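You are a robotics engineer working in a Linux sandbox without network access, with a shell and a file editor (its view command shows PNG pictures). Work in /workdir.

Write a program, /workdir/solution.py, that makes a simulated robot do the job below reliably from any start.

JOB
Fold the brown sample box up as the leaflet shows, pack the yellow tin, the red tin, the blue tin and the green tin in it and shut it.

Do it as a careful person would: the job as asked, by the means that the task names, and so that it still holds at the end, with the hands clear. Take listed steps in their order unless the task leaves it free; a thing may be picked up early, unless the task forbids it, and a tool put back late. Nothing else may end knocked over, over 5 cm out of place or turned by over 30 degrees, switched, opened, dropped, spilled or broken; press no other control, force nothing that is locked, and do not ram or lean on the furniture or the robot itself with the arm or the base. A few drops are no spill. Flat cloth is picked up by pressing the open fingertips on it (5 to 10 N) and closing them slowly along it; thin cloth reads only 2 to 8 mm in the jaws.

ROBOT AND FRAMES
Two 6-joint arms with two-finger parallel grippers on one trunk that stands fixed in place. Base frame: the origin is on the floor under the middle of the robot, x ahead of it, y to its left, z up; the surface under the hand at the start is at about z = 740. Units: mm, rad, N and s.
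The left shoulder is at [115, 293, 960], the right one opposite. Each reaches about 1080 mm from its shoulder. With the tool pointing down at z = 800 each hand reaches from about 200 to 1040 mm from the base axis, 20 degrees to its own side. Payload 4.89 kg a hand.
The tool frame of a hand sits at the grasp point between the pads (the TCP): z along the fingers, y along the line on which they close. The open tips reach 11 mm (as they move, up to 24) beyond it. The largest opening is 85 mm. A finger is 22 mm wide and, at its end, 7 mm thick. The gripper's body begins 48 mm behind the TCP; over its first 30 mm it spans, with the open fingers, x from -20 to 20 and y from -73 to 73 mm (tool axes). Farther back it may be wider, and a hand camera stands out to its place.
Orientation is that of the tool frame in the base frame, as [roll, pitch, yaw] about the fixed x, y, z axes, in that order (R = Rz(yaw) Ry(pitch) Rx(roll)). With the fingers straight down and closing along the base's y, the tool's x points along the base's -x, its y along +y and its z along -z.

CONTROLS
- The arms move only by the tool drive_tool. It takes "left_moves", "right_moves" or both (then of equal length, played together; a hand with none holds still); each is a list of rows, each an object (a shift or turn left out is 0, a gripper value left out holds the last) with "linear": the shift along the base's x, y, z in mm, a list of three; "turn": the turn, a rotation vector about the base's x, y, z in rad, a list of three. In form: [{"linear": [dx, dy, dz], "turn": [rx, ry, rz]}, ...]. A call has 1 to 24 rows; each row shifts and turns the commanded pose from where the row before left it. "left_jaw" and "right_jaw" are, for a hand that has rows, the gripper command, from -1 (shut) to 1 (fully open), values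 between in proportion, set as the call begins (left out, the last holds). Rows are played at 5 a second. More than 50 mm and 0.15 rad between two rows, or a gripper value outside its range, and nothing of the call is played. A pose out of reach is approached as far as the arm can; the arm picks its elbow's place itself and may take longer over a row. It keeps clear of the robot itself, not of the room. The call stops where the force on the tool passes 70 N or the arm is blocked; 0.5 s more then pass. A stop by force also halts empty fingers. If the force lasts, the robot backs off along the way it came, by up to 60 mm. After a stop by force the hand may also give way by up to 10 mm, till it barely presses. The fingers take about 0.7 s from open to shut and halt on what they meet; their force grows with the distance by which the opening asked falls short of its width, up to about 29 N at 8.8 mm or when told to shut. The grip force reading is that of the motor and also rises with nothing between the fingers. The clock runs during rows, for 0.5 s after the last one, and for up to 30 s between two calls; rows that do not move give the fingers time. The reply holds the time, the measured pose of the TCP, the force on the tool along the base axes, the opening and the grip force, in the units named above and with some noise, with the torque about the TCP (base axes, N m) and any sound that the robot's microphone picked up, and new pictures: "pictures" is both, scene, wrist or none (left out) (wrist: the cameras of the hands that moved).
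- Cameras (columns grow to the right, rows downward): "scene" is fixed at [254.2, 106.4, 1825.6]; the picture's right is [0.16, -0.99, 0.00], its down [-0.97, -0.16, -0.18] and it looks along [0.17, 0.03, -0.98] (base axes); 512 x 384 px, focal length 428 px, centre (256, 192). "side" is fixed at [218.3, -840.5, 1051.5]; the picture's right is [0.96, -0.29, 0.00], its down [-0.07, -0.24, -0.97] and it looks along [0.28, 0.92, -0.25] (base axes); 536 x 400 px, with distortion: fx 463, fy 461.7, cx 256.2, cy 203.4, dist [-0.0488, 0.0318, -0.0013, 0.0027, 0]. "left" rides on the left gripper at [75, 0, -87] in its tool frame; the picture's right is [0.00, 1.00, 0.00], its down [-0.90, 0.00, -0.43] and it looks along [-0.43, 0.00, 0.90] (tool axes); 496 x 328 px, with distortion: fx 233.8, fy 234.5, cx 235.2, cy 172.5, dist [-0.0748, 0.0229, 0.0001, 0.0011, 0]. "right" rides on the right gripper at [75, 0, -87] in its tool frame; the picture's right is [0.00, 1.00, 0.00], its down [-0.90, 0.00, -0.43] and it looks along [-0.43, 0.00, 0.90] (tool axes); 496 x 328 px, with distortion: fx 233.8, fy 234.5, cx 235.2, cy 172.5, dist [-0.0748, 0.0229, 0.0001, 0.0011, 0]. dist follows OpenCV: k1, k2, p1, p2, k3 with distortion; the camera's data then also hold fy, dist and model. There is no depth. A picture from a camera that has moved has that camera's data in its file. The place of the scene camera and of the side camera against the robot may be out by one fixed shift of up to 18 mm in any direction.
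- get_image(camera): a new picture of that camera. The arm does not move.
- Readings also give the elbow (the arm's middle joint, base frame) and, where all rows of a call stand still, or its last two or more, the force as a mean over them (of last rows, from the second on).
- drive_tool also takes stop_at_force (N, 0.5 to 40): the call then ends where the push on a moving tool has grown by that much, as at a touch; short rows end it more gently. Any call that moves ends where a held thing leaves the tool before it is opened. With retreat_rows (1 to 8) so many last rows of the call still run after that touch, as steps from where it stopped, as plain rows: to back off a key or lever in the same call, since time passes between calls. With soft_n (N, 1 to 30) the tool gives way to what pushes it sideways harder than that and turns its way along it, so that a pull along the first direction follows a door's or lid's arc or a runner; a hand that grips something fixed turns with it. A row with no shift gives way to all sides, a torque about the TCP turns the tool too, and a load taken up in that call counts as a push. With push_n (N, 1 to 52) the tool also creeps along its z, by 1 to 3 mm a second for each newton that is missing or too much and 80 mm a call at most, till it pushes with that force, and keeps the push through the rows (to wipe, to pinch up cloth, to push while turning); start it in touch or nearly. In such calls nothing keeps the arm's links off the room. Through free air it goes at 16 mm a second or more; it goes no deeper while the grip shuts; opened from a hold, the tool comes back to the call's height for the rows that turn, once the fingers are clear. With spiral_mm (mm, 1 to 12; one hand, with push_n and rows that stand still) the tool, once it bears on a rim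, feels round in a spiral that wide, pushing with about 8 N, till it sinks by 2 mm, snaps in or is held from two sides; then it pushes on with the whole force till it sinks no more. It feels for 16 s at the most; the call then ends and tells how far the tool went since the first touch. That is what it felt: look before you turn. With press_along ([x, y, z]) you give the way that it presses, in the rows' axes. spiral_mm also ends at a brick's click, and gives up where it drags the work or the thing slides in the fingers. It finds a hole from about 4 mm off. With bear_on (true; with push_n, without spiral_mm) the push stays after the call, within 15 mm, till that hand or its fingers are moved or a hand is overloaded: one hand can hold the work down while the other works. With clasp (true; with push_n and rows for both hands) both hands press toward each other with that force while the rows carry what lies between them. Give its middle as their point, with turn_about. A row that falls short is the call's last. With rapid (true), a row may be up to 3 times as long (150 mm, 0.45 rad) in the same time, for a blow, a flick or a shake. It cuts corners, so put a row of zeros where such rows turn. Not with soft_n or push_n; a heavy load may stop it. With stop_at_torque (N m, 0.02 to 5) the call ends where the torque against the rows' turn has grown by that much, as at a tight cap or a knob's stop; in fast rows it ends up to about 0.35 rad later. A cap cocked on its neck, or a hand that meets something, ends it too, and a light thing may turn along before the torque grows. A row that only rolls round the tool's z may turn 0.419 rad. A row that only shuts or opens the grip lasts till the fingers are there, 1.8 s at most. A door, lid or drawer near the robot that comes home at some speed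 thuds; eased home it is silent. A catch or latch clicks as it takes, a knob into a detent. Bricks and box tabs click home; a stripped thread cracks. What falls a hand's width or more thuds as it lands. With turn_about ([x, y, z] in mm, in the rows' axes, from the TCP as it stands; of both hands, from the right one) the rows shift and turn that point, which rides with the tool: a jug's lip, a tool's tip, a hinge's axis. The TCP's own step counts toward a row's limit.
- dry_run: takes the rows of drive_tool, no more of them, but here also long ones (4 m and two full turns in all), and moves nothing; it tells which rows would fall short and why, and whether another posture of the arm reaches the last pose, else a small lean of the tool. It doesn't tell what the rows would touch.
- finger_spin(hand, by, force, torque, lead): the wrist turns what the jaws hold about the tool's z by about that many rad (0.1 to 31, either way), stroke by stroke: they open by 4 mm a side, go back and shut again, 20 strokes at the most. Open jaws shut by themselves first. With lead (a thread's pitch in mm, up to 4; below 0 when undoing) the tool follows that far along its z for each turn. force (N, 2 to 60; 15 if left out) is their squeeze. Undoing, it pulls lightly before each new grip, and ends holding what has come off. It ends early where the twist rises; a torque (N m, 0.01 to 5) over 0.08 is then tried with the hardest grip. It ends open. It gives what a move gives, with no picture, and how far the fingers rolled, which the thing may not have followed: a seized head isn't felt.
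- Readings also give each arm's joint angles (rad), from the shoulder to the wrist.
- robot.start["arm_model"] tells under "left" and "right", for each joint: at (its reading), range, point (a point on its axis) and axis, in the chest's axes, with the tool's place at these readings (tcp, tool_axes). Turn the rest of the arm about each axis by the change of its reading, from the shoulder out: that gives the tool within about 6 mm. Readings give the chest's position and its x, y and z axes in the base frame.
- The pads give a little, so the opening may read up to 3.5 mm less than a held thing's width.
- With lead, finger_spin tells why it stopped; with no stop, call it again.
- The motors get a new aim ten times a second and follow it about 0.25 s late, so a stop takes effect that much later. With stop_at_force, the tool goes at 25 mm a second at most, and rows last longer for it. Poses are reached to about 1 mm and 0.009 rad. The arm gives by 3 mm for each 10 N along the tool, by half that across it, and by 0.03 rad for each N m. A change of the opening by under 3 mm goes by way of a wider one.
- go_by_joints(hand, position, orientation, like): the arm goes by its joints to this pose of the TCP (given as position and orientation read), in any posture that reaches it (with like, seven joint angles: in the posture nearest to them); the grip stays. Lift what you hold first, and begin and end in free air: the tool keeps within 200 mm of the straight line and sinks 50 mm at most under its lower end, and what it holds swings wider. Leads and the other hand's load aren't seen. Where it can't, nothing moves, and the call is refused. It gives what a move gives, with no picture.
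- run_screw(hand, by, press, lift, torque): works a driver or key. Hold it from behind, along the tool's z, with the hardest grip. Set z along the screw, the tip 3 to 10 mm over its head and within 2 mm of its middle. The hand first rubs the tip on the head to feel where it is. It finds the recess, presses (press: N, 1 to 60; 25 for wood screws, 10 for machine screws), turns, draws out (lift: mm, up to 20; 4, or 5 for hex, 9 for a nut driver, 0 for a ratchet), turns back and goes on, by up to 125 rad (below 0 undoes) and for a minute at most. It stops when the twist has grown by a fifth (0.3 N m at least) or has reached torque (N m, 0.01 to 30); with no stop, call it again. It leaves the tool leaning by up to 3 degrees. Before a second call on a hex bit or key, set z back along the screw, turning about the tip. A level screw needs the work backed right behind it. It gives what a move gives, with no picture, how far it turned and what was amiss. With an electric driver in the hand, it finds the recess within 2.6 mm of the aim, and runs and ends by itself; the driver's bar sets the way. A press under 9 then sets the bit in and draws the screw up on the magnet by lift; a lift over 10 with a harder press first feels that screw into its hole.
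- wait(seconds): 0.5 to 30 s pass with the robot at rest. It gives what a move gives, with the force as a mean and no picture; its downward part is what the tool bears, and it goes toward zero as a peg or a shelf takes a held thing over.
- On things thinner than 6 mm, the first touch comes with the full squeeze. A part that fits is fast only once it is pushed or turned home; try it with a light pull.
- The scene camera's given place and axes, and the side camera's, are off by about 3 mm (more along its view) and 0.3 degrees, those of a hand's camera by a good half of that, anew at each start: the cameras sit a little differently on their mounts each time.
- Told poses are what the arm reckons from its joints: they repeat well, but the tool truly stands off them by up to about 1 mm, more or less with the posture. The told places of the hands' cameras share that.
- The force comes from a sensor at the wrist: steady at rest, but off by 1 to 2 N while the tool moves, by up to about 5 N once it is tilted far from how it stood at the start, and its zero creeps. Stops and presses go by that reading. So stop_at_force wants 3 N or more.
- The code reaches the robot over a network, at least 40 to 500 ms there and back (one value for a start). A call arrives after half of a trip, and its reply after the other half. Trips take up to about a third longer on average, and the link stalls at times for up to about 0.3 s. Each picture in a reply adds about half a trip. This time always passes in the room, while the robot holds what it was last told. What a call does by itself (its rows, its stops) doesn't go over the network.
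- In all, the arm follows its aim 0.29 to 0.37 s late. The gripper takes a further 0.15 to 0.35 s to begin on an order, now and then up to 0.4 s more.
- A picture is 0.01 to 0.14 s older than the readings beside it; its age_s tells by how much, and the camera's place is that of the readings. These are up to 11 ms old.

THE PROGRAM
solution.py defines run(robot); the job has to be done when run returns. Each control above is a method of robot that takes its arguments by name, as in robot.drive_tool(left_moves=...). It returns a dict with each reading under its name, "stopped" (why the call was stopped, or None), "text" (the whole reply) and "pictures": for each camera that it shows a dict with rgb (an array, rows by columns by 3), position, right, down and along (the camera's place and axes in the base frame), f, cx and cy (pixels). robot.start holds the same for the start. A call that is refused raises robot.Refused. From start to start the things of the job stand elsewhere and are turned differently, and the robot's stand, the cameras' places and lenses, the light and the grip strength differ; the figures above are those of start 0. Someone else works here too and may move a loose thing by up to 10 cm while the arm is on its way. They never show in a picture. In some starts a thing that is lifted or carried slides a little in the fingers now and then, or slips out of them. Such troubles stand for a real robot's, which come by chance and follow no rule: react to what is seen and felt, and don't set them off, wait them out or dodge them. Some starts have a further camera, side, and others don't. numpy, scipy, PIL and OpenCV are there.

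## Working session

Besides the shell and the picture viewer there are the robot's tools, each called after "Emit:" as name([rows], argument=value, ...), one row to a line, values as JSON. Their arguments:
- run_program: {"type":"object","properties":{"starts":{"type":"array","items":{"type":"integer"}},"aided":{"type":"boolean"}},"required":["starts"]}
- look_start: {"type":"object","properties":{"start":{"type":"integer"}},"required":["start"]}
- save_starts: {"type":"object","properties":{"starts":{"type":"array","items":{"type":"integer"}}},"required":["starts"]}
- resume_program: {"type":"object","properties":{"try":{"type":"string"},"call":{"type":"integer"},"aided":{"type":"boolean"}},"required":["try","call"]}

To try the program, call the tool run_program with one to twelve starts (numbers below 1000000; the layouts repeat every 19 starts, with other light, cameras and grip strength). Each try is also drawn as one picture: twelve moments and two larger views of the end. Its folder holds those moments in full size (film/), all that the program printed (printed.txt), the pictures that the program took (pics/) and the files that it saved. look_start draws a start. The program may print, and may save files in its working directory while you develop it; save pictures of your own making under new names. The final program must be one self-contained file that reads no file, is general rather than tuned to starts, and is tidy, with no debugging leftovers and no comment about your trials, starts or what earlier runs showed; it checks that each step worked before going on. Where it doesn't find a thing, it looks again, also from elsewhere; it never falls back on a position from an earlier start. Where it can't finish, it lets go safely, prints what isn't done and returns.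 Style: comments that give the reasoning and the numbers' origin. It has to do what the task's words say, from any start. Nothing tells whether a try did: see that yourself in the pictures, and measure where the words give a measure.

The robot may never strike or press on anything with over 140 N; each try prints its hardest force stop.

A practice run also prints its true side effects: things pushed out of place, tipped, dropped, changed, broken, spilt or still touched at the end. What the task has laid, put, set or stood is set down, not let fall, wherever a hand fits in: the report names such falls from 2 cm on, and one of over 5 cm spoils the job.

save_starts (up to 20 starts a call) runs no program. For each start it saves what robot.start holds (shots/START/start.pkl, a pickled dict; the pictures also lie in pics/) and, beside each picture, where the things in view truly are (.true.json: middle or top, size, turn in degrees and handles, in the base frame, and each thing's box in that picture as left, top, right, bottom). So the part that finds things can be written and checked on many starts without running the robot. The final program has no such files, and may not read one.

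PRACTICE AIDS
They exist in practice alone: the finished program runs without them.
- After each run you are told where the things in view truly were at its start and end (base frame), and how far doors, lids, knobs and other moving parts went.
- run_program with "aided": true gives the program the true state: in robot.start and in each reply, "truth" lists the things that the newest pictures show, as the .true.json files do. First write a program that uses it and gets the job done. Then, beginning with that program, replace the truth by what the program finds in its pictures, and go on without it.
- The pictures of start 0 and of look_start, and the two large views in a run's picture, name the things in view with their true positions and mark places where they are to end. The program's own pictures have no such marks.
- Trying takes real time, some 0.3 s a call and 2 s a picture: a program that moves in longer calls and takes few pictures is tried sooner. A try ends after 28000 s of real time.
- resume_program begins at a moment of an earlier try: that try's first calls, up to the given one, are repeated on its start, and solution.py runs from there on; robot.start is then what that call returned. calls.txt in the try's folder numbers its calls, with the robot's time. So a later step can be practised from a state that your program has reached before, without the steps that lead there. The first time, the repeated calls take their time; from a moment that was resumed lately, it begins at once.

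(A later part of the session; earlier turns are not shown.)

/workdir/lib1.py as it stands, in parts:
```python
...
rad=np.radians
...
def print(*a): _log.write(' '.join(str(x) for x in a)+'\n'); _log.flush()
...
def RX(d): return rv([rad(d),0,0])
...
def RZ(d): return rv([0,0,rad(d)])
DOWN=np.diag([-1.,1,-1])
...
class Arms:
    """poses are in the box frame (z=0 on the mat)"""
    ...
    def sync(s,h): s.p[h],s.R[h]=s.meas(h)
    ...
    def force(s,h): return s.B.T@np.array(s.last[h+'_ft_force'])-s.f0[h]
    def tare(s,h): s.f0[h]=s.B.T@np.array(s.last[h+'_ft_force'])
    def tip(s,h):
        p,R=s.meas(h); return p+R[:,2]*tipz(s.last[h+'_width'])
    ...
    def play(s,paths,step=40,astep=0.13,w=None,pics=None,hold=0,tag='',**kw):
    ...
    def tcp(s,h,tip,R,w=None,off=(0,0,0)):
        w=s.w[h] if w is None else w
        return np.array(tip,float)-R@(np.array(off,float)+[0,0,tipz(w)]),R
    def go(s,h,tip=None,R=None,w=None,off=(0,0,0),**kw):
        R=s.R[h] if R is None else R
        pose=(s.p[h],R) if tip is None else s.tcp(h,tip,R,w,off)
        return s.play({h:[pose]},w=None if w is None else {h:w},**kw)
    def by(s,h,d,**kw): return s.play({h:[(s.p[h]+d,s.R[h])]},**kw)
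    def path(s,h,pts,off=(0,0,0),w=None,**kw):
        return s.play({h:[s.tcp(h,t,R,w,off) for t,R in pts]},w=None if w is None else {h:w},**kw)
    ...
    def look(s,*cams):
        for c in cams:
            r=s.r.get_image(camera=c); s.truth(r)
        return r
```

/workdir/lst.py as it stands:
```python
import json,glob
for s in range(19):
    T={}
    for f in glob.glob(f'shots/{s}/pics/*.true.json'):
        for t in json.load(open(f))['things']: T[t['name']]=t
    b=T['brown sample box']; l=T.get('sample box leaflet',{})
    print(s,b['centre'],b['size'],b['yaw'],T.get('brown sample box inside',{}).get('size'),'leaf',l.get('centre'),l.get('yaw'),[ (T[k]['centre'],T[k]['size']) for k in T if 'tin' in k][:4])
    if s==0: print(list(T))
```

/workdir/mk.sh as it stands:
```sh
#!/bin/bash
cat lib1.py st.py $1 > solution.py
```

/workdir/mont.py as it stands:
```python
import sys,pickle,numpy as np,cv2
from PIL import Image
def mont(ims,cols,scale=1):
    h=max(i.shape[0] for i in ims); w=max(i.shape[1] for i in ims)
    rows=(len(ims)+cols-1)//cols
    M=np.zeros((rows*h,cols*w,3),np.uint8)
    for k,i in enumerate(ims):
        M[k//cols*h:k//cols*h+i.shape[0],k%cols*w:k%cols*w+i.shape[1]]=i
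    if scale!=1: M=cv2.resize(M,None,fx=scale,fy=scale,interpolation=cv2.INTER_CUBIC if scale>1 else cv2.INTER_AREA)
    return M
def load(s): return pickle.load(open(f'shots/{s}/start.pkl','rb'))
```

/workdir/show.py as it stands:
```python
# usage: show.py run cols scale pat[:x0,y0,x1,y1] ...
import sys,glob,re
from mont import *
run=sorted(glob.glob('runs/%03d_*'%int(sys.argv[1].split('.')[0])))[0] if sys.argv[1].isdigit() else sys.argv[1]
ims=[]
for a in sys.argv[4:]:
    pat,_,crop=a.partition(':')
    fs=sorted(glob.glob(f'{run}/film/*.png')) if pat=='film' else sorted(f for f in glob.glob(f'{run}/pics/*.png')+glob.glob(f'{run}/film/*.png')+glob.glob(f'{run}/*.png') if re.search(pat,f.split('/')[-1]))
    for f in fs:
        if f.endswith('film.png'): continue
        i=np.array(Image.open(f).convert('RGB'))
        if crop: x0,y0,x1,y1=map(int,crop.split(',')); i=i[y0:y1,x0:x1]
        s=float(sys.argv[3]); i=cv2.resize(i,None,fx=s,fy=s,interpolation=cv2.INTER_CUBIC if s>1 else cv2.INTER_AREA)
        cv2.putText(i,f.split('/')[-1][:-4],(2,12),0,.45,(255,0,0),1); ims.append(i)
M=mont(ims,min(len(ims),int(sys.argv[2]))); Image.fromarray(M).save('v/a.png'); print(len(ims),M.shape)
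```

View /workdir/start0/pics/000_scene.png

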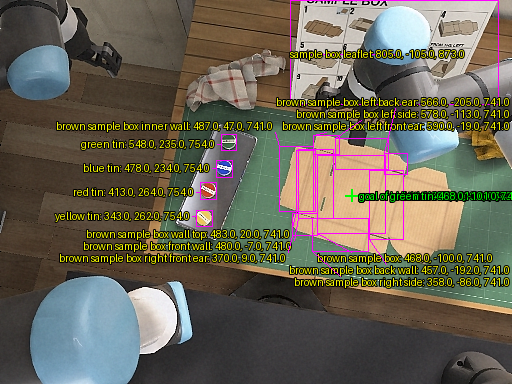

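View /workdir/start0/pics/000_side.png

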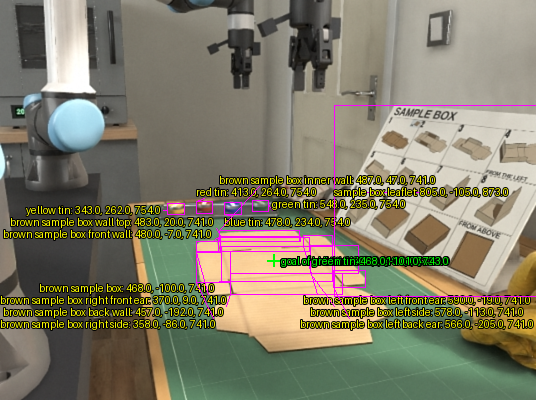

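```bash
cd /workdir && python lst.py; ls v; cat shots/0/pics/000_scene.true.json | head -c 5000
```

```text
0 [468.0, -100.0, 741.0] [173.0, 138.0, 3.0] 173.0 [146.0, 101.0] leaf [805.0, -105.0, 873.0] -83.0 [([343.0, 262.0, 754.0], [40.0, 40.0, 20.0]), ([413.0, 264.0, 754.0], [40.0, 40.0, 20.0]), ([478.0, 234.0, 754.0], [40.0, 40.0, 20.0]), ([548.0, 235.0, 754.0], [40.0, 40.0, 20.0])]
['brown sample box', 'yellow tin', 'brown sample box inside', 'red tin', 'blue tin', 'green tin', 'brown sample box left front ear', 'brown sample box front wall', 'brown sample box wall top', 'brown sample box left side', 'brown sample box inner wall', 'sample box leaflet', 'brown sample box left back ear', 'brown sample box right front ear', 'brown sample box back wall', 'brown sample box right side']
1 [547.0, -184.0, 741.0] [173.0, 138.0, 3.0] 149.0 [146.0, 101.0] leaf None None [([632.0, 115.0, 754.0], [40.0, 40.0, 20.0]), ([567.0, 85.0, 754.0], [40.0, 40.0, 20.0]), ([496.0, 87.0, 754.0], [40.0, 40.0, 20.0]), ([432.0, 58.0, 754.0], [40.0, 40.0, 20.0])]
2 [352.0, -148.0, 741.0] [173.0, 138.0, 3.0] -34.0 [146.0, 101.0] leaf [690.0, -124.0, 873.0] -89.0 [([527.0, 253.0, 754.0], [40.0, 40.0, 20.0]), ([457.0, 240.0, 754.0], [40.0, 40.0, 20.0]), ([389.0, 260.0, 754.0], [40.0, 40.0, 20.0]), ([319.0, 248.0, 754.0], [40.0, 40.0, 20.0])]
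3 [570.0, -190.0, 741.0] [173.0, 138.0, 3.0] -171.0 [146.0, 101.0] leaf None None [([455.0, 72.0, 754.0], [40.0, 40.0, 20.0]), ([498.0, 128.0, 754.0], [40.0, 40.0, 20.0]), ([562.0, 159.0, 754.0], [40.0, 40.0, 20.0]), ([605.0, 215.0, 754.0], [40.0, 40.0, 20.0])]
4 [498.0, -213.0, 741.0] [173.0, 138.0, 3.0] -147.0 [146.0, 101.0] leaf [812.0, -185.0, 873.0] -82.0 [([568.0, 248.0, 754.0], [40.0, 40.0, 20.0]), ([518.0, 198.0, 754.0], [40.0, 40.0, 20.0]), ([452.0, 174.0, 754.0], [40.0, 40.0, 20.0]), ([402.0, 124.0, 754.0], [40.0, 40.0, 20.0])]
5 [555.0, -56.0, 741.0] [173.0, 138.0, 3.0] -165.0 [146.0, 101.0] leaf [824.0, -142.0, 873.0] -88.0 [([383.0, 279.0, 754.0], [40.0, 40.0, 20.0]), ([453.0, 277.0, 754.0], [40.0, 40.0, 20.0]), ([516.0, 243.0, 754.0], [40.0, 40.0, 20.0]), ([587.0, 241.0, 754.0], [40.0, 40.0, 20.0])]
6 [482.0, -109.0, 741.0] [173.0, 138.0, 3.0] 161.0 [146.0, 101.0] leaf [849.0, -145.0, 873.0] -89.0 [([391.0, 212.0, 754.0], [40.0, 40.0, 20.0]), ([461.0, 212.0, 754.0], [40.0, 40.0, 20.0]), ([525.0, 181.0, 754.0], [40.0, 40.0, 20.0]), ([596.0, 181.0, 754.0], [40.0, 40.0, 20.0])]
7 [417.0, -208.0, 741.0] [173.0, 138.0, 3.0] 152.0 [146.0, 101.0] leaf None None [([373.0, 172.0, 754.0], [40.0, 40.0, 20.0]), ([444.0, 174.0, 754.0], [40.0, 40.0, 20.0]), ([508.0, 144.0, 754.0], [40.0, 40.0, 20.0]), ([579.0, 145.0, 754.0], [40.0, 40.0, 20.0])]
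8 [425.0, -185.0, 741.0] [173.0, 138.0, 3.0] 176.0 [146.0, 101.0] leaf [793.0, -244.0, 873.0] -88.0 [([393.0, 136.0, 754.0], [40.0, 40.0, 20.0]), ([458.0, 166.0, 754.0], [40.0, 40.0, 20.0]), ([528.0, 165.0, 754.0], [40.0, 40.0, 20.0]), ([593.0, 195.0, 754.0], [40.0, 40.0, 20.0])]
9 [501.0, -57.0, 741.0] [173.0, 138.0, 3.0] -173.0 [146.0, 101.0] leaf [807.0, -71.0, 873.0] -74.0 [([304.0, 227.0, 754.0], [40.0, 40.0, 20.0]), ([371.0, 252.0, 754.0], [40.0, 40.0, 20.0]), ([441.0, 245.0, 754.0], [40.0, 40.0, 20.0]), ([508.0, 270.0, 754.0], [40.0, 40.0, 20.0])]
10 [425.0, -120.0, 741.0] [173.0, 138.0, 3.0] -148.0 [146.0, 101.0] leaf [775.0, -135.0, 873.0] -79.0 [([304.0, 288.0, 754.0], [40.0, 40.0, 20.0]), ([374.0, 297.0, 754.0], [40.0, 40.0, 20.0]), ([442.0, 275.0, 754.0], [40.0, 40.0, 20.0]), ([512.0, 284.0, 754.0], [40.0, 40.0, 20.0])]
11 [557.0, -168.0, 741.0] [173.0, 138.0, 3.0] -176.0 [146.0, 101.0] leaf [903.0, -196.0, 873.0] -89.0 [([402.0, 32.0, 754.0], [40.0, 40.0, 20.0]), ([386.0, 101.0, 754.0], [40.0, 40.0, 20.0]), ([403.0, 170.0, 754.0], [40.0, 40.0, 20.0]), ([388.0, 239.0, 754.0], [40.0, 40.0, 20.0])]
12 [352.0, -167.0, 741.0] [173.0, 138.0, 3.0] 176.0 [146.0, 101.0] leaf [710.0, -230.0, 873.0] -90.0 [([333.0, 205.0, 754.0], [40.0, 40.0, 20.0]), ([396.0, 172.0, 754.0], [40.0, 40.0, 20.0]), ([438.0, 116.0, 754.0], [40.0, 40.0, 20.0]), ([502.0, 84.0, 754.0], [40.0, 40.0, 20.0])]
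13 [496.0, -197.0, 741.0] [173.0, 138.0, 3.0] -164.0 [146.0, 101.0] leaf None None [([410.0, 172.0, 754.0], [40.0, 40.0, 20.0]), ([478.0, 152.0, 754.0], [40.0, 40.0, 20.0]), ([531.0, 105.0, 754.0], [40.0, 40.0, 20.0]), ([599.0, 85.0, 754.0], [40.0, 40.0, 20.0])]
14 [391.0, -167.0, 741.0] [173.0, 138.0, 3.0] 159.0 [146.0, 101.0] leaf [703.0, -215.0, 873.0] -92.0 [([462.0, 201.0, 754.0], [40.0, 40.0, 20.0]), ([394.0, 182.0, 754.0], [40.0, 40.0, 20.0]), ([324.0, 194.0, 754.0], [40.0, 40.0, 20.0]), ([256.0, 175.0, 754.0], [40.0, 40.0, 20.0])]
15 [391.0, -80.0, 741.0] [173.0, 138.0, 3.0] -151.0 [146.0, 101.0] leaf [761.0, -119.0, 873.0] -102.0 [([250.0, 252.0, 754.0], [40.0, 40.0, 20.0]), ([319.0, 269.0, 754.0], [40.0, 40.0, 20.0]), ([388.0, 254.0, 754.0], [40.0, 40.0, 20.0]), ([457.0, 271.0, 754.0], [40.0, 40.0, 20.0])]
16 [518.0, -197.0, 741.0] [173.0, 138.0, 3.0] -157.0 [146.0, 101.0] leaf [862.0, -267.0, 873.0] -100.0 [([445.0, 164.0, 754.0], [40.0, 40.0, 20.0]), ([515.0, 152.0, 754.0], [40.0, 40.0, 20.0]), ([572.0, 111.0, 754.0], [40.0, 40.0, 20.0]), ([642.0, 99.0, 754.0], [40.0, 40.0, 20.0])]
17 [489.0, -264.0, 741.0] [173.0, 138.0, 3.0] 164.0 [146.0, 101.0] leaf [915.0, -174.0, 873.0] -99.0 [([610.0, 207.0, 754.0], [40.0, 40.0, 20.0]), ([540.0, 195.0, 754.0], [40.0, 40.0, 20.0]), ([472.0, 216.0, 754.0], [40.0, 40.0, 20.0]), ([402.0, 204.0, 754.0], [40.0, 40.0, 20.0])]
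18 [437.0, -200.0, 741.0] [173.0, 138.0, 3.0] 177.0 [146.0, 101.0] leaf [808.0, -231.0, 873.0] -90.0 [([410.0, 114.0, 754.0], [40.0, 40.0, 20.0]), ([480.0, 124.0, 754.0], [40.0, 40.0, 20.0]), ([548.0, 101.0, 754.0], [40.0, 40.0, 20.0]), ([618.0, 111.0, 754.0], [40.0, 40.0, 20.0])]
a.png
b.png
c.png
{"time_s": 0.0, "things": [{"name": "brown sample box", "centre": [468.0, -100.0, 741.0], "size": [173.0, 138.0, 3.0], "yaw": 173.0, "tilt": 0, "foot_top_z": [740.0, 743.0], "box": [317, 155, 385, 233]}, {"name": "yellow tin", "centre": [343.0, 262.0, 754.0], "size": [40.0, 40.0, 20.0], "yaw": -122.0, "tilt": 0, "foot_top_z": [744.0, 764.0], "box": [196, 210, 212, 226]}, {"name": "brown sample box inside", "top": [468.0, -101.0, 743.0], "size": [146.0, 101.0], "yaw": 173.0}, {"name": "red tin", "centre": [413.0, 264.0, 754.0], "size": [40.0, 40.0, 20.0], "yaw": -108.0, "tilt": 0, "foot_top_z": [744.0, 764.0], "box": [200, 182, 216, 199]}, {"name": "blue tin", "centre": [478.0, 234.0, 754.0], "size": [40.0, 40.0, 20.0], "yaw": -94.0, "tilt": 0, "foot_top_z": [744.0, 764.0], "box": [216, 160, 232, 177]}, {"name": "green tin", "centre": [548.0, 235.0, 754.0], "size": [40.0, 40.0, 20.0], "yaw": -80.0, "tilt": 0, "foot_top_z": [744.0, 764.0], "box": [221, 134, 236, 150]}, {"name": "brown sample box left front ear", "centre": [590.0, -19.0, 741.0], "handles": [[583.0, 5.0, 741.0]], "moves": "turns", "axis": [0.99, -0.13, 0.0], "pivot": [587.0, -48.0, 741.0], "now": -0.0, "shut_open": [90.0, 0.0], "box": [313, 135, 339, 154]}, {"name": "brown sample box front wall", "centre": [480.0, -7.0, 741.0], "moves": "turns", "axis": [0.99, -0.13, 0.0], "pivot": [477.0, -31.0, 741.0], "now": -0.0, "shut_open": [90.0, 0.0], "box": [298, 149, 333, 218]}, {"name": "brown sample box wall top", "centre":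 [483.0, 20.0, 741.0], "moves": "turns", "axis": [0.99, -0.13, 0.0], "pivot": [483.0, 17.0, 741.0], "now": -0.0, "shut_open": [90.0, 0.0], "box": [296, 150, 315, 211]}, {"name": "brown sample box left side", "centre": [578.0, -113.0, 741.0], "moves": "turns", "axis": [-0.13, -0.99, 0.0], "pivot": [554.0, -110.0, 741.0], "now": 0.0, "shut_open": [90.0, 0.0], "box": [335, 138, 388, 169]}, {"name": "brown sample box inner wall", "centre": [487.0, 47.0, 741.0], "handles": [[489.0, 62.0, 741.0]], "moves": "turns", "axis": [0.99, -0.13, 0.0], "pivot": [484.0, 23.0, 741.0], "now": 0.0, "shut_open": [90.0, 0.0], "box": [279, 146, 313, 211]}, {"name": "sample box leaflet", "centre": [805.0, -105.0, 873.0], "size": [420.0, 193.0, 265.0], "yaw": -83.0, "tilt": 0, "foot_top_z": [740.0, 1005.0], "box": [290, 0, 498, 104]}, {"name": "brown sample box left back ear", "centre": [566.0, -205.0, 741.0], "handles": [[554.0, -224.0, 741.0]], "moves": "turns", "axis": [-0.99, 0.13, 0.0], "pivot": [570.0, -179.0, 741.0], "now": 0.0, "shut_open": [90.0, 0.0], "box": [384, 153, 407, 174]}, {"name": "brown sample box right front ear", "centre": [370.0, 9.0, 741.0], "handles": [[378.0, 31.0, 741.0]], "moves": "turns", "axis": [0.99, -0.13, 0.0], "pivot": [366.0, -20.0, 741.0], "now": -0.0, "shut_open": [90.0, 0.0], "box": [292, 213, 317, 235]}, {"name": "brown sample box back wall", "centre": [457.0, -192.0, 741.0], "moves": "turns", "axis": [-0.99, 0.13, 0.0], "pivot": [460.0, -168.0, 741.0], "now": -0.0, "shut_open": [90.0, 0.0], "box": [369, 170, 403, 239]}, {"name": "brown sample box right side", "centre": [358.0, -86.0, 741.0], "moves": "turns", "axis": [0.13, 0.99, 0.0], "pivot": [382.0, -89.0, 741.0], "now": 0.0, "shut_open": [90.0, 0.0], "box": [312, 218, 368, 251]}]}
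```

```bash
cd /workdir && ls runs/002_start0 runs/002_start0/pics | head -50; ls -la v pics; python - <<'E'
import pickle
d=pickle.load(open('shots/0/start.pkl','rb'))
print(d.keys())
print(d['arm_model'])
print(d['text'][:1500] if 'text' in d else '')
E
```

```text
runs/002_start0:
calls.txt
film
film.png
pics
printed.txt
solution.py

runs/002_start0/pics:
000_left.json
000_left.png
000_right.json
000_right.png
000_scene.json
000_scene.png
000_side.json
000_side.png
001_right.json
001_right.png
002_right.json
002_right.png
003_right.json
003_right.png
005_right.json
005_right.png
006_right.json
006_right.png
007_right.json
007_right.png
008_right.json
008_right.png
010_right.json
010_right.png
011_right.json
011_right.png
012_right.json
012_right.png
013_right.json
013_right.png
015_right.json
015_right.png
016_right.json
016_right.png
017_right.json
017_right.png
019_right.json
019_right.png
020_right.json
020_right.png
021_right.json
pics:
total 8
drwxr-xr-x 2 agent agent 4096 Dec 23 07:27 .
drwxr-xr-x 7 agent agent 4096 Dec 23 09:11 ..

v:
total 2276
drwxr-xr-x 2 agent agent    4096 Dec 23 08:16 .
drwxr-xr-x 7 agent agent    4096 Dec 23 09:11 ..
-rw-r--r-- 1 agent agent  562863 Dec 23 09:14 a.png
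-rw-r--r-- 1 agent agent  320588 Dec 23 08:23 b.png
-rw-r--r-- 1 agent agent 1431695 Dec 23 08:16 c.png
dict_keys(['stopped', 'text', 'time', 'left_position', 'left_orientation', 'left_ft_force', 'left_moment', 'left_width', 'left_grasp_force', 'left_joint angles', 'left_elbow', 'right_position', 'right_orientation', 'right_ft_force', 'right_moment', 'right_width', 'right_grasp_force', 'right_joint angles', 'right_elbow', 'chest position', 'chest axes', 'pictures', 'arm_model'])
{'left': {'at': [-0.41103, 0.04643, 0.0, 1.77203, 1.82195, 1.57027, -0.41242], 'range': [[-2.96706, 2.96706], [-1.65806, 1.95477], [0.0, 0.0], [0.03491, 2.86234], [-1.15192, 4.76475], [-2.96706, 2.96706], [-3.05433, 3.05433]], 'point': [[60.0, 420.0, 0.0], [115.1, 293.5, 0.0], [115.1, 293.5, 0.0], [80.9, 421.5, 424.5], [429.3, 573.3, 328.4], [480.0, 456.9, 328.4], [572.1, 497.0, 228.8]], 'axis': [[0.0, 0.0, -1.0], [-0.3996, 0.9167, 0.0], [0.0, 0.0, 0.0], [-0.3996, 0.9167, 0.0], [0.3996, -0.9167, 0.0], [0.9167, 0.3996, 0.0035], [-0.0034, -0.001, 1.0]], 'slides': [False, False, False, False, False, False, False], 'tcp': [572.5, 497.1, 86.7], 'tool_axes': [[-1.0, 0.0014, -0.0034], [0.0014, 1.0, 0.001], [0.0034, 0.001, -1.0]]}, 'right': {'at': [0.46583, 0.33912, 0.0, 1.4118, 1.75161, 1.57115, 0.4653], 'range': [[-2.96706, 2.96706], [-1.65806, 1.95477], [0.0, 0.0], [0.03491, 2.86234], [-1.15192, 4.76475], [-2.96706, 2.96706], [-3.05433, 3.05433]], 'point': [[60.0, -420.0, 0.0], [-2.0, -296.7, 0.0], [-2.0, -296.7, 0.0], [183.2, -350.2, 400.8], [527.8, -177.0, 330.6], [470.7, -63.6, 330.6], [560.2, -18.7, 230.7]], 'axis': [[0.0, 0.0, 1.0], [-0.4491, 0.8935, 0.0], [0.0, 0.0, 0.0], [-0.4491, 0.8935, 0.0], [0.4491, -0.8935, 0.0], [-0.8935, -0.4491, -0.0008], [0.0009, 0.0, -1.0]], 'slides': [False, False, False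, False, False, False, False], 'tcp': [560.3, -18.7, 88.6], 'tool_axes': [[-1.0, -0.0005, -0.0009], [-0.0005, 1.0, 0.0], [0.0009, 0.0, -1.0]]}}
time: 0.0
left_position: [572.7, 497.1, 1046.8]
left_orientation: [3.14, 0.003, 3.14]
left_ft_force: [0.0, 0.0, 0.0]
left_moment: [0.0, 0.0, 0.0]
left_width: 85.1
left_grasp_force: 0.1
left_joint angles: [-0.412, 0.047, 0.0, 1.772, 1.822, 1.571, -0.412]
left_elbow: [81.1, 421.0, 1385.1]
right_position: [560.4, -18.5, 1048.6]
right_orientation: [-3.142, 0.002, -3.142]
right_ft_force: [0.0, 0.0, 0.0]
right_moment: [0.0, 0.0, 0.0]
right_width: 85.1
right_grasp_force: 0.2
right_joint angles: [0.466, 0.339, 0.0, 1.412, 1.752, 1.571, 0.466]
right_elbow: [182.8, -349.8, 1361.0]
chest position: [-0.2, -0.0, 959.7]
chest axes: [[1.0, 0.0, 0.0], [0.0, 1.0, 0.0], [0.0, 0.0, 1.0]]
```

```bash
cd /workdir && ls runs/002_start0/pics | grep png | tr '\n' ' '; python show.py 2 3 1 '^00[1-3]_right'
```

```text
000_left.png 000_right.png 000_scene.png 000_side.png 001_right.png 002_right.png 003_right.png 005_right.png 006_right.png 007_right.png 008_right.png 010_right.png 011_right.png 012_right.png 013_right.png 015_right.png 016_right.png 017_right.png 019_right.png 020_right.png 021_right.png 022_right.png 024_right.png 025_right.png 026_right.png 027_right.png 027_scene.png 028_right.png 028_scene.png 029_right.png 029_scene.png 030_right.png 030_scene.png 031_side.png 3 (328, 1488, 3)
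```

View /workdir/v/a.png

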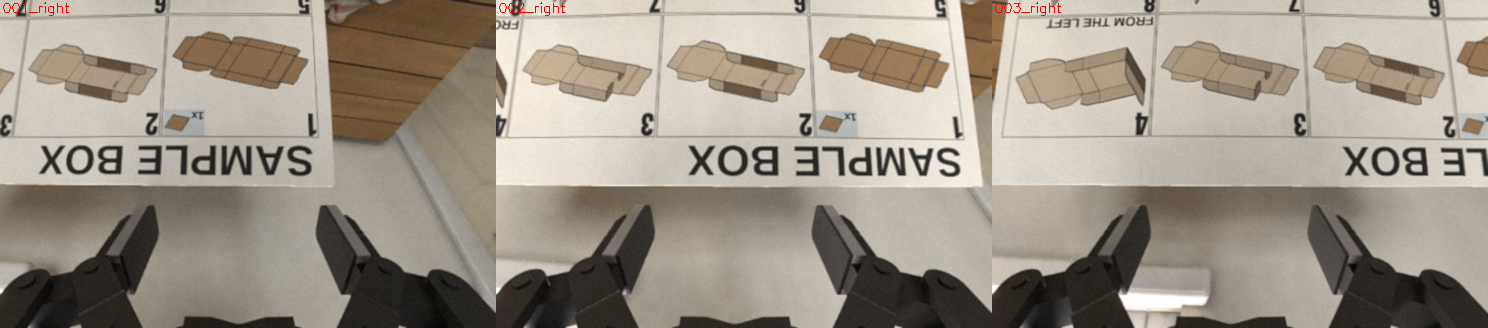

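```bash
cd /workdir && python - <<'E'
from mont import *
ims=[]
for n in ['005','006','007','008','010','011','012','013']:
    i=np.array(Image.open(f'runs/002_start0/pics/{n}_right.png').convert('RGB'))[0:210]
    ims.append(i[::-1,::-1].copy())
Image.fromarray(mont(ims,3,1.0)).save('v/a.png')
E
```

```text
(no output)
```

View /workdir/v/a.png

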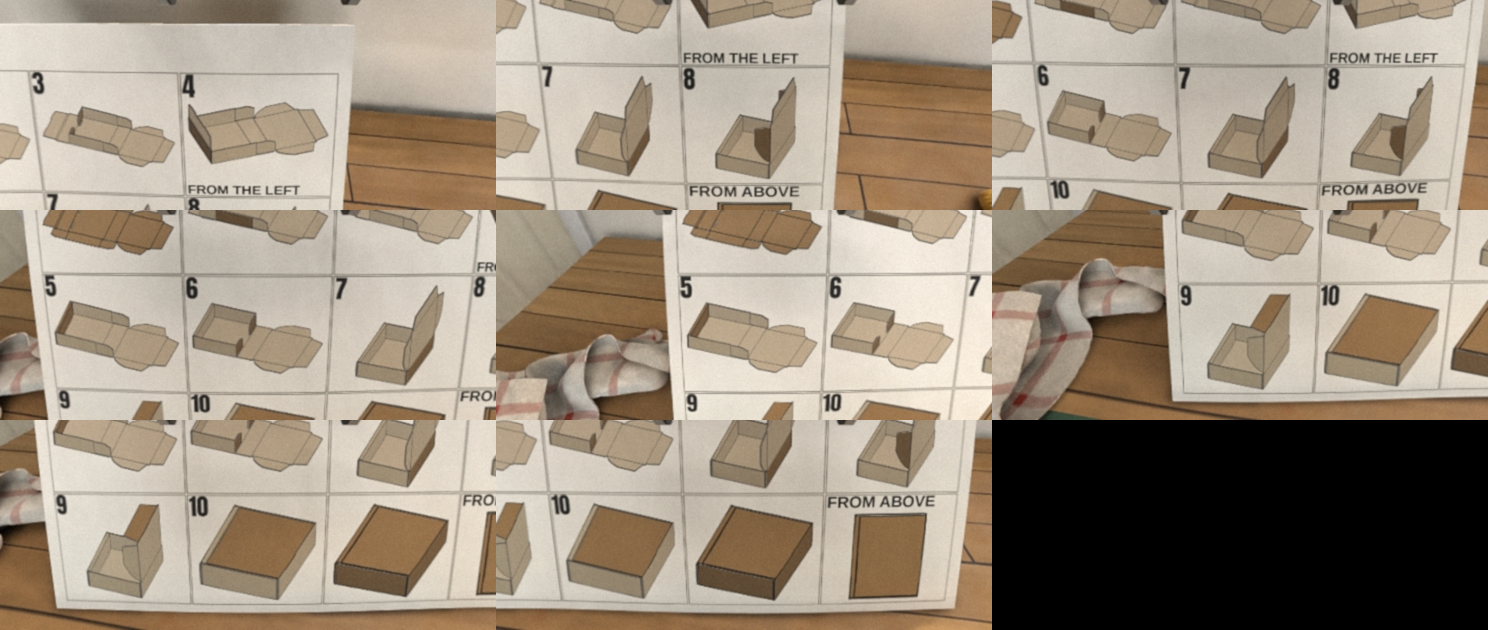

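```bash
cd /workdir && cat > st.py <<'E'
F,B='left','right'
def hold(A,h,x,y,R,w=0,n=30,z=18):
    A.go(h,[x,y,z+60],R,w=w)
    A.go(h,[x,y,z],R,hold=2,step=25); A.tare(h)
    A.by(h,[0,0,-20],stop_at_force=4)
    A.by(h,[0,0,0],hold=3,push_n=n,bear_on=True,press_along=[0,0,-1])
def unhold(A,h,up=60):
    A.by(h,[0,0,25],step=13,hold=1); A.sync(h); A.by(h,[0,0,up-15])
class Flap:
    def __init__(s,A,h,hinge,out,L,R,w=30):
        s.A,s.h,s.L,s.R,s.w=A,h,L,R,w; s.hinge=np.array([*hinge,0.]); s.out=np.array([*out,0.]); s.z=0.9
        s.side=np.cross([0,0,1],s.out)
    def P(s,u,z,v=0): return (s.hinge+s.out*(11+u)+s.side*v+[0,0,s.z+z],s.R)
    def N(s): return s.A.force(s.h)@s.out
    def rep(s):
        A,h=s.A,s.h; p=A.tip(h)-s.hinge; f=A.force(h)
        return 'u%.1f z%.1f N%.1f Fz%.1f;'%(p@s.out-11,p[2]-s.z,f@s.out,f[2])
    def pry(s,top=30,tag=''):
        A,h,P=s.A,s.h,s.P
        A.path(h,[P(s.L+8,70)],w=s.w); A.path(h,[P(s.L+8,5)],step=25,hold=2); A.tare(h)
        A.by(h,[0,0,-12],stop_at_force=3); s.z=A.tip(h)[2]
        for k in range(4):
            u=s.L-2.5; A.path(h,[P(s.L+4,-1),P(u,-1)],step=3,hold=2); o=[s.rep()]
            while s.N()<6 and u>s.L-12:
                u-=max(1,(7.5-s.N())/2.5); A.path(h,[P(u,-1)],hold=2); o.append(s.rep())
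            s.L=u+s.N()/2.5
            arc=lambda a:P(u*np.cos(rad(a))+1.3*np.sin(rad(a)),s.L*np.sin(rad(a))-1*(a<1))
            A.path(h,[arc(a) for a in (2,5,9,13,17)],hold=2); o.append(s.rep()); ok=s.N()>2.5
            if ok: A.path(h,[arc(a) for a in np.linspace(22,top,3)],hold=2); o.append(s.rep())
            print('#%d'%A.n,tag,'pry L%.1f z%.1f'%(s.L,s.z),*o)
            A.path(h,[P(s.L+6,s.L*np.sin(rad(top if ok else 17))),P(s.L+6,0.5)],step=8)
            if ok: return True
    def raise_(s,a0=10,v=0,tag=''):
        A,h,L=s.A,s.h,s.L; P=lambda u,z:s.P(u,z,v)
        e=L*np.sin(rad(a0))
        pts=[P(L+6,.5),P((L-2)*np.cos(rad(a0)),.5)]+[P((L-2)*np.cos(rad(a))+1.3*np.sin(rad(a)),.5+.9*(L*np.sin(rad(a))-e)) for a in range(a0+8,51,8)]
        A.path(h,pts,step=6,hold=2); print('#%d'%A.n,tag,'raised',s.rep())
    def over(s,top,r=33,v=0,dwell=10,tag=''):
        A,h,L=s.A,s.h,s.L; P=lambda u,z:s.P(u,z,v)
        def Q(a): return P(r*np.cos(rad(a))+1.3*np.sin(rad(a)),r*np.sin(rad(a))-1.3*np.cos(rad(a))+1.3)
        A.path(h,[Q(a) for a in list(range(90,top,10))+[top]],step=8,hold=dwell); print('#%d'%A.n,tag,'over',s.rep())
        A.path(h,[Q(a) for a in range(top-10,99,-10)]+[P(5,L+20)],step=12)
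def ear(A,h,sx,sy,R,end=8,dwell=8):
    z=24; w=52
    def P(xi,yr,zz=z): return ([sx*(xi+w/2),sy*(yr+11),zz],R)   # xi inner face of inner finger, yr its trailing edge
    A.path(h,[P(122,86,80)],w=w); A.path(h,[P(122,86)],step=25)
    A.path(h,[P(60,86),P(60,32)],step=10,hold=1,tag='ear swept')
    A.go(h,[sx*87,sy*43,z],R,w=end,hold=dwell,tag='ear squeezed')
    A.path(h,[P(60,32)],w=w,hold=4)
    A.path(h,[P(60,60),P(60,70,70)],step=15)
def sides(A):
    hold(A,F,0,45,RX(-45)@RZ(-90)@DOWN,w=25)
    for sx in(1,-1):
        f=Flap(A,B,(sx*86.5,25),(sx,0),48,DOWN)
        f.pry(tag='side'); f.raise_(v=-sx*30); f.over(143,v=-sx*30)
    A.go(B,[-60,-150,130],DOWN)
    unhold(A,F,110)
def front_ears(A):
    A.go(F,[0,170,110],RZ(-90)@DOWN)
    hold(A,B,0,-40,RX(45)@RZ(90)@DOWN,w=40)
    for sx in(1,-1): ear(A,F,sx,1,RZ(-90)@DOWN)
def front_wall(A):
    f=Flap(A,F,(0,122),(0,1),48,RZ(-90)@DOWN,w=10)
    f.pry(tag='front'); A.look('side'); f.raise_(); A.look('side')
    A.path(F,[f.P(-15,22),f.P(-50,30)],step=8,hold=5,tag='wall up'); A.look('side')
    A.path(F,[f.P(45,30)],step=15); A.look('side')
def roll(A):
    w=36
    def T(y,z,a,w=w): return A.tcp(F,[0,y,z],RX(-a)@DOWN,w,(0,w/2,0))
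    A.play({F:[T(190,40,45)]},w={F:w})
    A.play({F:[T(170,20,45),T(110,30,45),T(71,36,45)]},step=10,hold=2,tag='roll in'); A.look('side')
    A.play({F:[T(71,34,a) for a in (38,30,22,15,7,0)]+[T(71,23,0)]},step=6,hold=2,tag='roll down'); A.look('side')
    for w2 in (26,16): A.play({F:[T(71,22,0,w2)]},w={F:w2},hold=3,tag='w')
    A.go(F,[0,65.5,21],DOWN,w=0,hold=6,tag='squeeze'); A.look('side')
    A.go(F,w=36,hold=4,tag='open'); A.look('side')
E
cat > e4.py <<'E'
def run(robot):
    A=Arms(robot,(468.3,-99.6),-7.3)
    sides(A); A.look('scene')
    front_ears(A); A.look('side')
    front_wall(A)
    roll(A)
E
./mk.sh e4.py
```

```text
(no output)
```

Emit:
run_program(starts=[0], aided=true)

```text
start 0: the program ran to its end; ended at 144 s after 72 calls; force stops 0; side effects: sample box is still touched; picture: runs/013_start0/film.png
truly, at the start (base frame, mm): brown sample box middle [468.0, -100.0, 741.0], turned 173.0 degrees; yellow tin middle [343.0, 262.0, 754.0], turned -122.0 degrees; brown sample box inside top [468.0, -101.0, 743.0], turned 173.0 degrees; red tin middle [413.0, 264.0, 754.0], turned -108.0 degrees; blue tin middle [478.0, 234.0, 754.0], turned -94.0 degrees; green tin middle [548.0, 235.0, 754.0], turned -80.0 degrees; brown sample box left front ear middle [590.0, -19.0, 741.0], turned to -0.0 degrees (shut 90.0, open 0.0); brown sample box front wall middle [480.0, -7.0, 741.0], turned to -0.0 degrees (shut 90.0, open 0.0); brown sample box wall top middle [483.0, 20.0, 741.0], turned to -0.0 degrees (shut 90.0, open 0.0); brown sample box left side middle [578.0, -113.0, 741.0], turned to 0.0 degrees (shut 90.0, open 0.0); brown sample box inner wall middle [487.0, 47.0, 741.0], turned to 0.0 degrees (shut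 90.0, open 0.0); sample box leaflet middle [805.0, -105.0, 873.0], turned -83.0 degrees; brown sample box left back ear middle [566.0, -205.0, 741.0], turned to 0.0 degrees (shut 90.0, open 0.0); brown sample box right front ear middle [370.0, 9.0, 741.0], turned to -0.0 degrees (shut 90.0, open 0.0); brown sample box back wall middle [457.0, -192.0, 741.0], turned to -0.0 degrees (shut 90.0, open 0.0); brown sample box right side middle [358.0, -86.0, 741.0], turned to 0.0 degrees (shut 90.0, open 0.0)
truly, at the end (base frame, mm): brown sample box middle [473.0, -103.0, 741.0], turned 172.0 degrees; yellow tin middle [343.0, 262.0, 754.0], turned -122.0 degrees; brown sample box inside top [473.0, -104.0, 743.0], turned 172.0 degrees; red tin middle [413.0, 264.0, 754.0], turned -108.0 degrees; blue tin middle [478.0, 234.0, 754.0], turned -94.0 degrees; green tin middle [548.0, 235.0, 754.0], turned -80.0 degrees; brown sample box back wall middle [461.0, -195.0, 742.0], turned to 0.4 degrees (shut 90.0, open 0.0); brown sample box front wall middle [485.0, -10.0, 741.0], turned to -0.0 degrees (shut 90.0, open 0.0); brown sample box inner wall middle [490.0, 25.0, 765.0], turned to 77.5 degrees (shut 90.0, open 0.0); brown sample box wall top middle [489.0, 17.0, 742.0], turned to 0.8 degrees (shut 90.0, open 0.0); brown sample box right front ear middle [396.0, 3.0, 765.0], turned to 2.1 degrees (shut 90.0, open 0.0); brown sample box right back ear middle [370.0, -183.0, 765.0], turned to -1.3 degrees (shut 90.0, open 0.0); brown sample box left back ear middle [552.0, -207.0, 765.0], turned to -1.2 degrees (shut 90.0, open 0.0); brown sample box left front ear middle [576.0, -21.0, 765.0], turned to 1.4 degrees (shut 90.0, open 0.0); brown sample box right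 side middle [382.0, -91.0, 765.0], turned to 77.6 degrees (shut 90.0, open 0.0); brown sample box left side middle [564.0, -115.0, 765.0], turned to 78.3 degrees (shut 90.0, open 0.0)
truly, parts that move: brown sample box left front ear turns from 90 (shut) to 0 (open) degrees: -0 at the start, -2.6 to 1.4 on the way, 1.4 at the end; brown sample box front wall turns from 90 (shut) to 0 (open) degrees: -0 at the start, -0.1 to 2.3 on the way, -0 at the end; brown sample box wall top turns from 90 (shut) to 0 (open) degrees: -0 at the start, -0.9 to 14.5 on the way, 0.8 at the end; brown sample box left side turns from 90 (shut) to 0 (open) degrees: 0 at the start, 0 to 135.7 on the way, 78.3 at the end; brown sample box inner wall turns from 90 (shut) to 0 (open) degrees: 0 at the start, -0.6 to 137.6 on the way, 77.5 at the end; brown sample box left back ear turns from 90 (shut) to 0 (open) degrees: 0 at the start, -3.1 to 0 on the way, -1.2 at the end; brown sample box right front ear turns from 90 (shut) to 0 (open) degrees: -0 at the start, -6.5 to 2.1 on the way, 2.1 at the end; brown sample box back wall turns from 90 (shut) to 0 (open) degrees: -0 at the start, -0 to 0.4 on the way, 0.4 at the end
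```

```bash
cd /workdir; ./lg
```

```text
runs/013_start0
#11 side pry L47.2 z0.4 u47.7 z-0.1 N4.3 Fz0.9; u47.7 z0.0 N7.4 Fz0.6; u46.2 z13.1 N6.6 Fz-2.1; u39.5 z23.4 N0.0 Fz-0.1;
#13 raised u37.1 z30.1 N14.7 Fz6.5;
#14 over u-23.5 z25.0 N2.7 Fz5.4;
#21 side pry L49.9 z0.3 u48.5 z0.1 N10.9 Fz5.3; u46.6 z12.9 N7.7 Fz-2.6; u39.4 z24.7 N-0.2 Fz0.0;
#23 raised u35.7 z28.3 N13.7 Fz6.7;
#24 over u-25.5 z24.1 N3.8 Fz6.3;
#27 t62 | l tip [0. 45.6 12.2] F [0.4 1. -0.8] w25.0 o[0 1 0] STOP row 3 (left hand): the held thing left the tool; the comman 
 T: box [2.6 0.9 1.] dyaw 0 tilt 0; Rfe -1 Lfe -1 Rbe -1 Rs 76 Ls 75
#36 t81 ear swept | l tip [87.1 43.2 24.2] F [1.3 2.2 1.5] w53.8 o[-2 0 28] 
#37 t84 ear squeezed | l tip [89. 43.5 22.9] F [1.3 -0. -0.8] w8.3 o[-2 0 28] 
#42 t95 ear swept | l tip [-84.3 43.5 25.1] F [-3.8 2. 0.4] w54.1 o[0 -1 27] 
#43 t98 ear squeezed | l tip [-85.1 43.6 23.4] F [-3.7 0.8 -0.9] w7.0 o[0 -1 27] 
 T: box [4.8 -0.8 1.] dyaw 0 tilt 0; Rfe 2 Rbe -1 Lbe -1 Rs 78 Ls 78
#51 front pry L48.3 z0.8 u47.3 z-0.1 N7.0 Fz1.9; u45.7 z13.5 N6.0 Fz-0.9; u42.6 z23.1 N7.0 Fz-0.8;
 T: box [4.8 -0.8 1.] dyaw 0 tilt 0; WT -1 Rbe -1 FW 1 Lbe -1 Rs 78 Ls 78 Rfe 2
#53 raised u36.8 z28.2 N18.7 Fz7.5;
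 T: box [5.1 -2.8 1.] dyaw -1 tilt 0; IW 21 WT 14 Rbe -1 Lbe -1 Rs 78 Ls 78 Rfe 2 Lfe 1
#54 t122 wall up | l tip [0.6 82.8 30.8] F [0. 2.1 0.8] w10.2 o[-1 -9 27] 
 T: box [5.2 -3.8 1.] dyaw -1 tilt 0; IW 138 WT 7 Rfe 2 Rbe -1 Lfe 1 Lbe -1 Rs 78 Ls 78
 T: box [5.2 -3.8 1.] dyaw -1 tilt 0; IW 75 WT 1 Rbe -1 Lbe -1 Rs 78 Ls 78 Rfe 2
#57 t132 roll in | l tip [0.6 59.2 49.] F [2.2 1.7 0.1] w36.5 o[-1 -6 28] 
 T: box [5.1 -2.8 1.] dyaw -1 tilt 0; IW 136 FW 2 WT 7 Rfe 2 Rbe -1 Lbe -1 Rs 78 Lfe 1 Ls 78
#58 t136 roll down | l tip [-0.2 53.1 22.8] F [0. 0. -0.4] w36.5 o[-1 -6 28] 
 T: box [5.1 -2.8 1.] dyaw -1 tilt 0; IW 78 WT 1 Rfe 2 Rbe -1 Lbe -1 Rs 78 Lfe 1 Ls 78
#59 t137 w | l tip [0.1 57.7 21.9] F [-0.2 0.3 0.1] w26.2 o[-1 -6 27] 
#60 t139 w | l tip [-0.1 63.5 21.6] F [0.2 0.2 -1.2] w15.7 o[-1 -6 27] 
#61 t141 squeeze | l tip [0.1 65.7 21.3] F [-0.4 0.1 -1.] w0.0 o[0 -5 27] 
 T: box [5.1 -2.8 1.] dyaw -1 tilt 0; IW 78 WT 1 Rfe 2 Rbe -1 Lbe -1 Lfe 1 Rs 78 Ls 78
#62 t144 open | l tip [-0. 65.5 21.3] F [-1. 0.1 -0.9] w35.8 o[-1 -5 27] 
 T: box [5.1 -2.8 1.] dyaw -1 tilt 0; IW 78 WT 1 Rfe 2 Rbe -1 Lbe -1 Lfe 1 Rs 78 Ls 78
```

```bash
cd /workdir && cut -c1-260 runs/013_start0/calls.txt | sed -n 26,46p; python show.py 13 4 0.75 film
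```

```text
26 60.7 s drive_tool
27 62.0 s drive_tool
28 63.4 s drive_tool
29 63.5 s get_image
30 65.9 s drive_tool
31 69.4 s drive_tool
32 71.1 s drive_tool
33 72.4 s drive_tool
34 74.0 s drive_tool
35 75.7 s drive_tool
36 77.9 s drive_tool
37 81.4 s drive_tool
38 84.0 s drive_tool
39 85.7 s drive_tool
40 87.6 s drive_tool
41 90.4 s drive_tool
42 91.7 s drive_tool
43 95.3 s drive_tool
44 97.8 s drive_tool
45 99.5 s drive_tool
46 101.5 s drive_tool
12 (900, 1920, 3)
```

View /workdir/v/a.png

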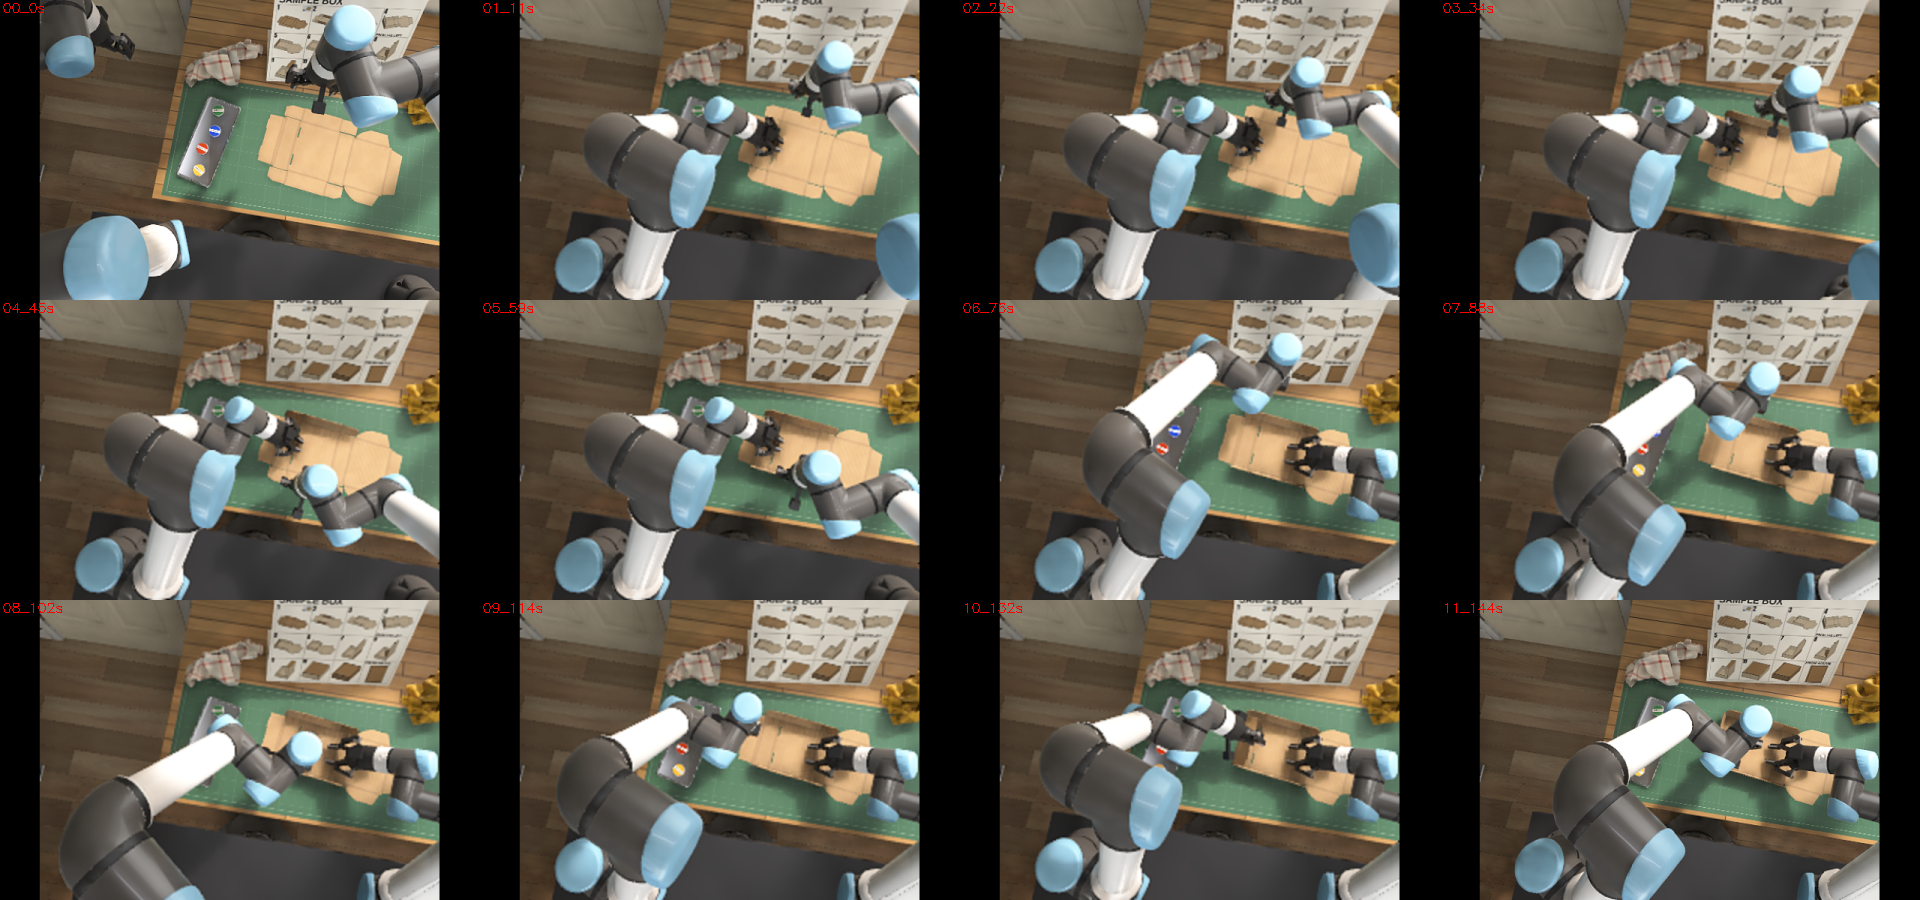

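```bash
cd /workdir && cat > e5.py <<'E'
def run(robot):
    A=Arms(robot,(471,-99.6),-7.3)
    h=F; sx=sy=1; R=RZ(-90)@DOWN; z=24; w=52
    def P(xi,yr,zz=z): return ([sx*(xi+w/2),sy*(yr+11),zz],R)
    A.path(h,[P(122,86,80)],w=w,tag='a'); A.path(h,[P(122,86)],step=25,tag='b'); A.look('side','left')
    for p in (P(100,86),P(80,86),P(60,86),P(60,60)):
        A.path(h,[p],step=10,hold=2,tag='s'); A.look('side','left')
E
./mk.sh e5.py
```

```text
(no output)
```

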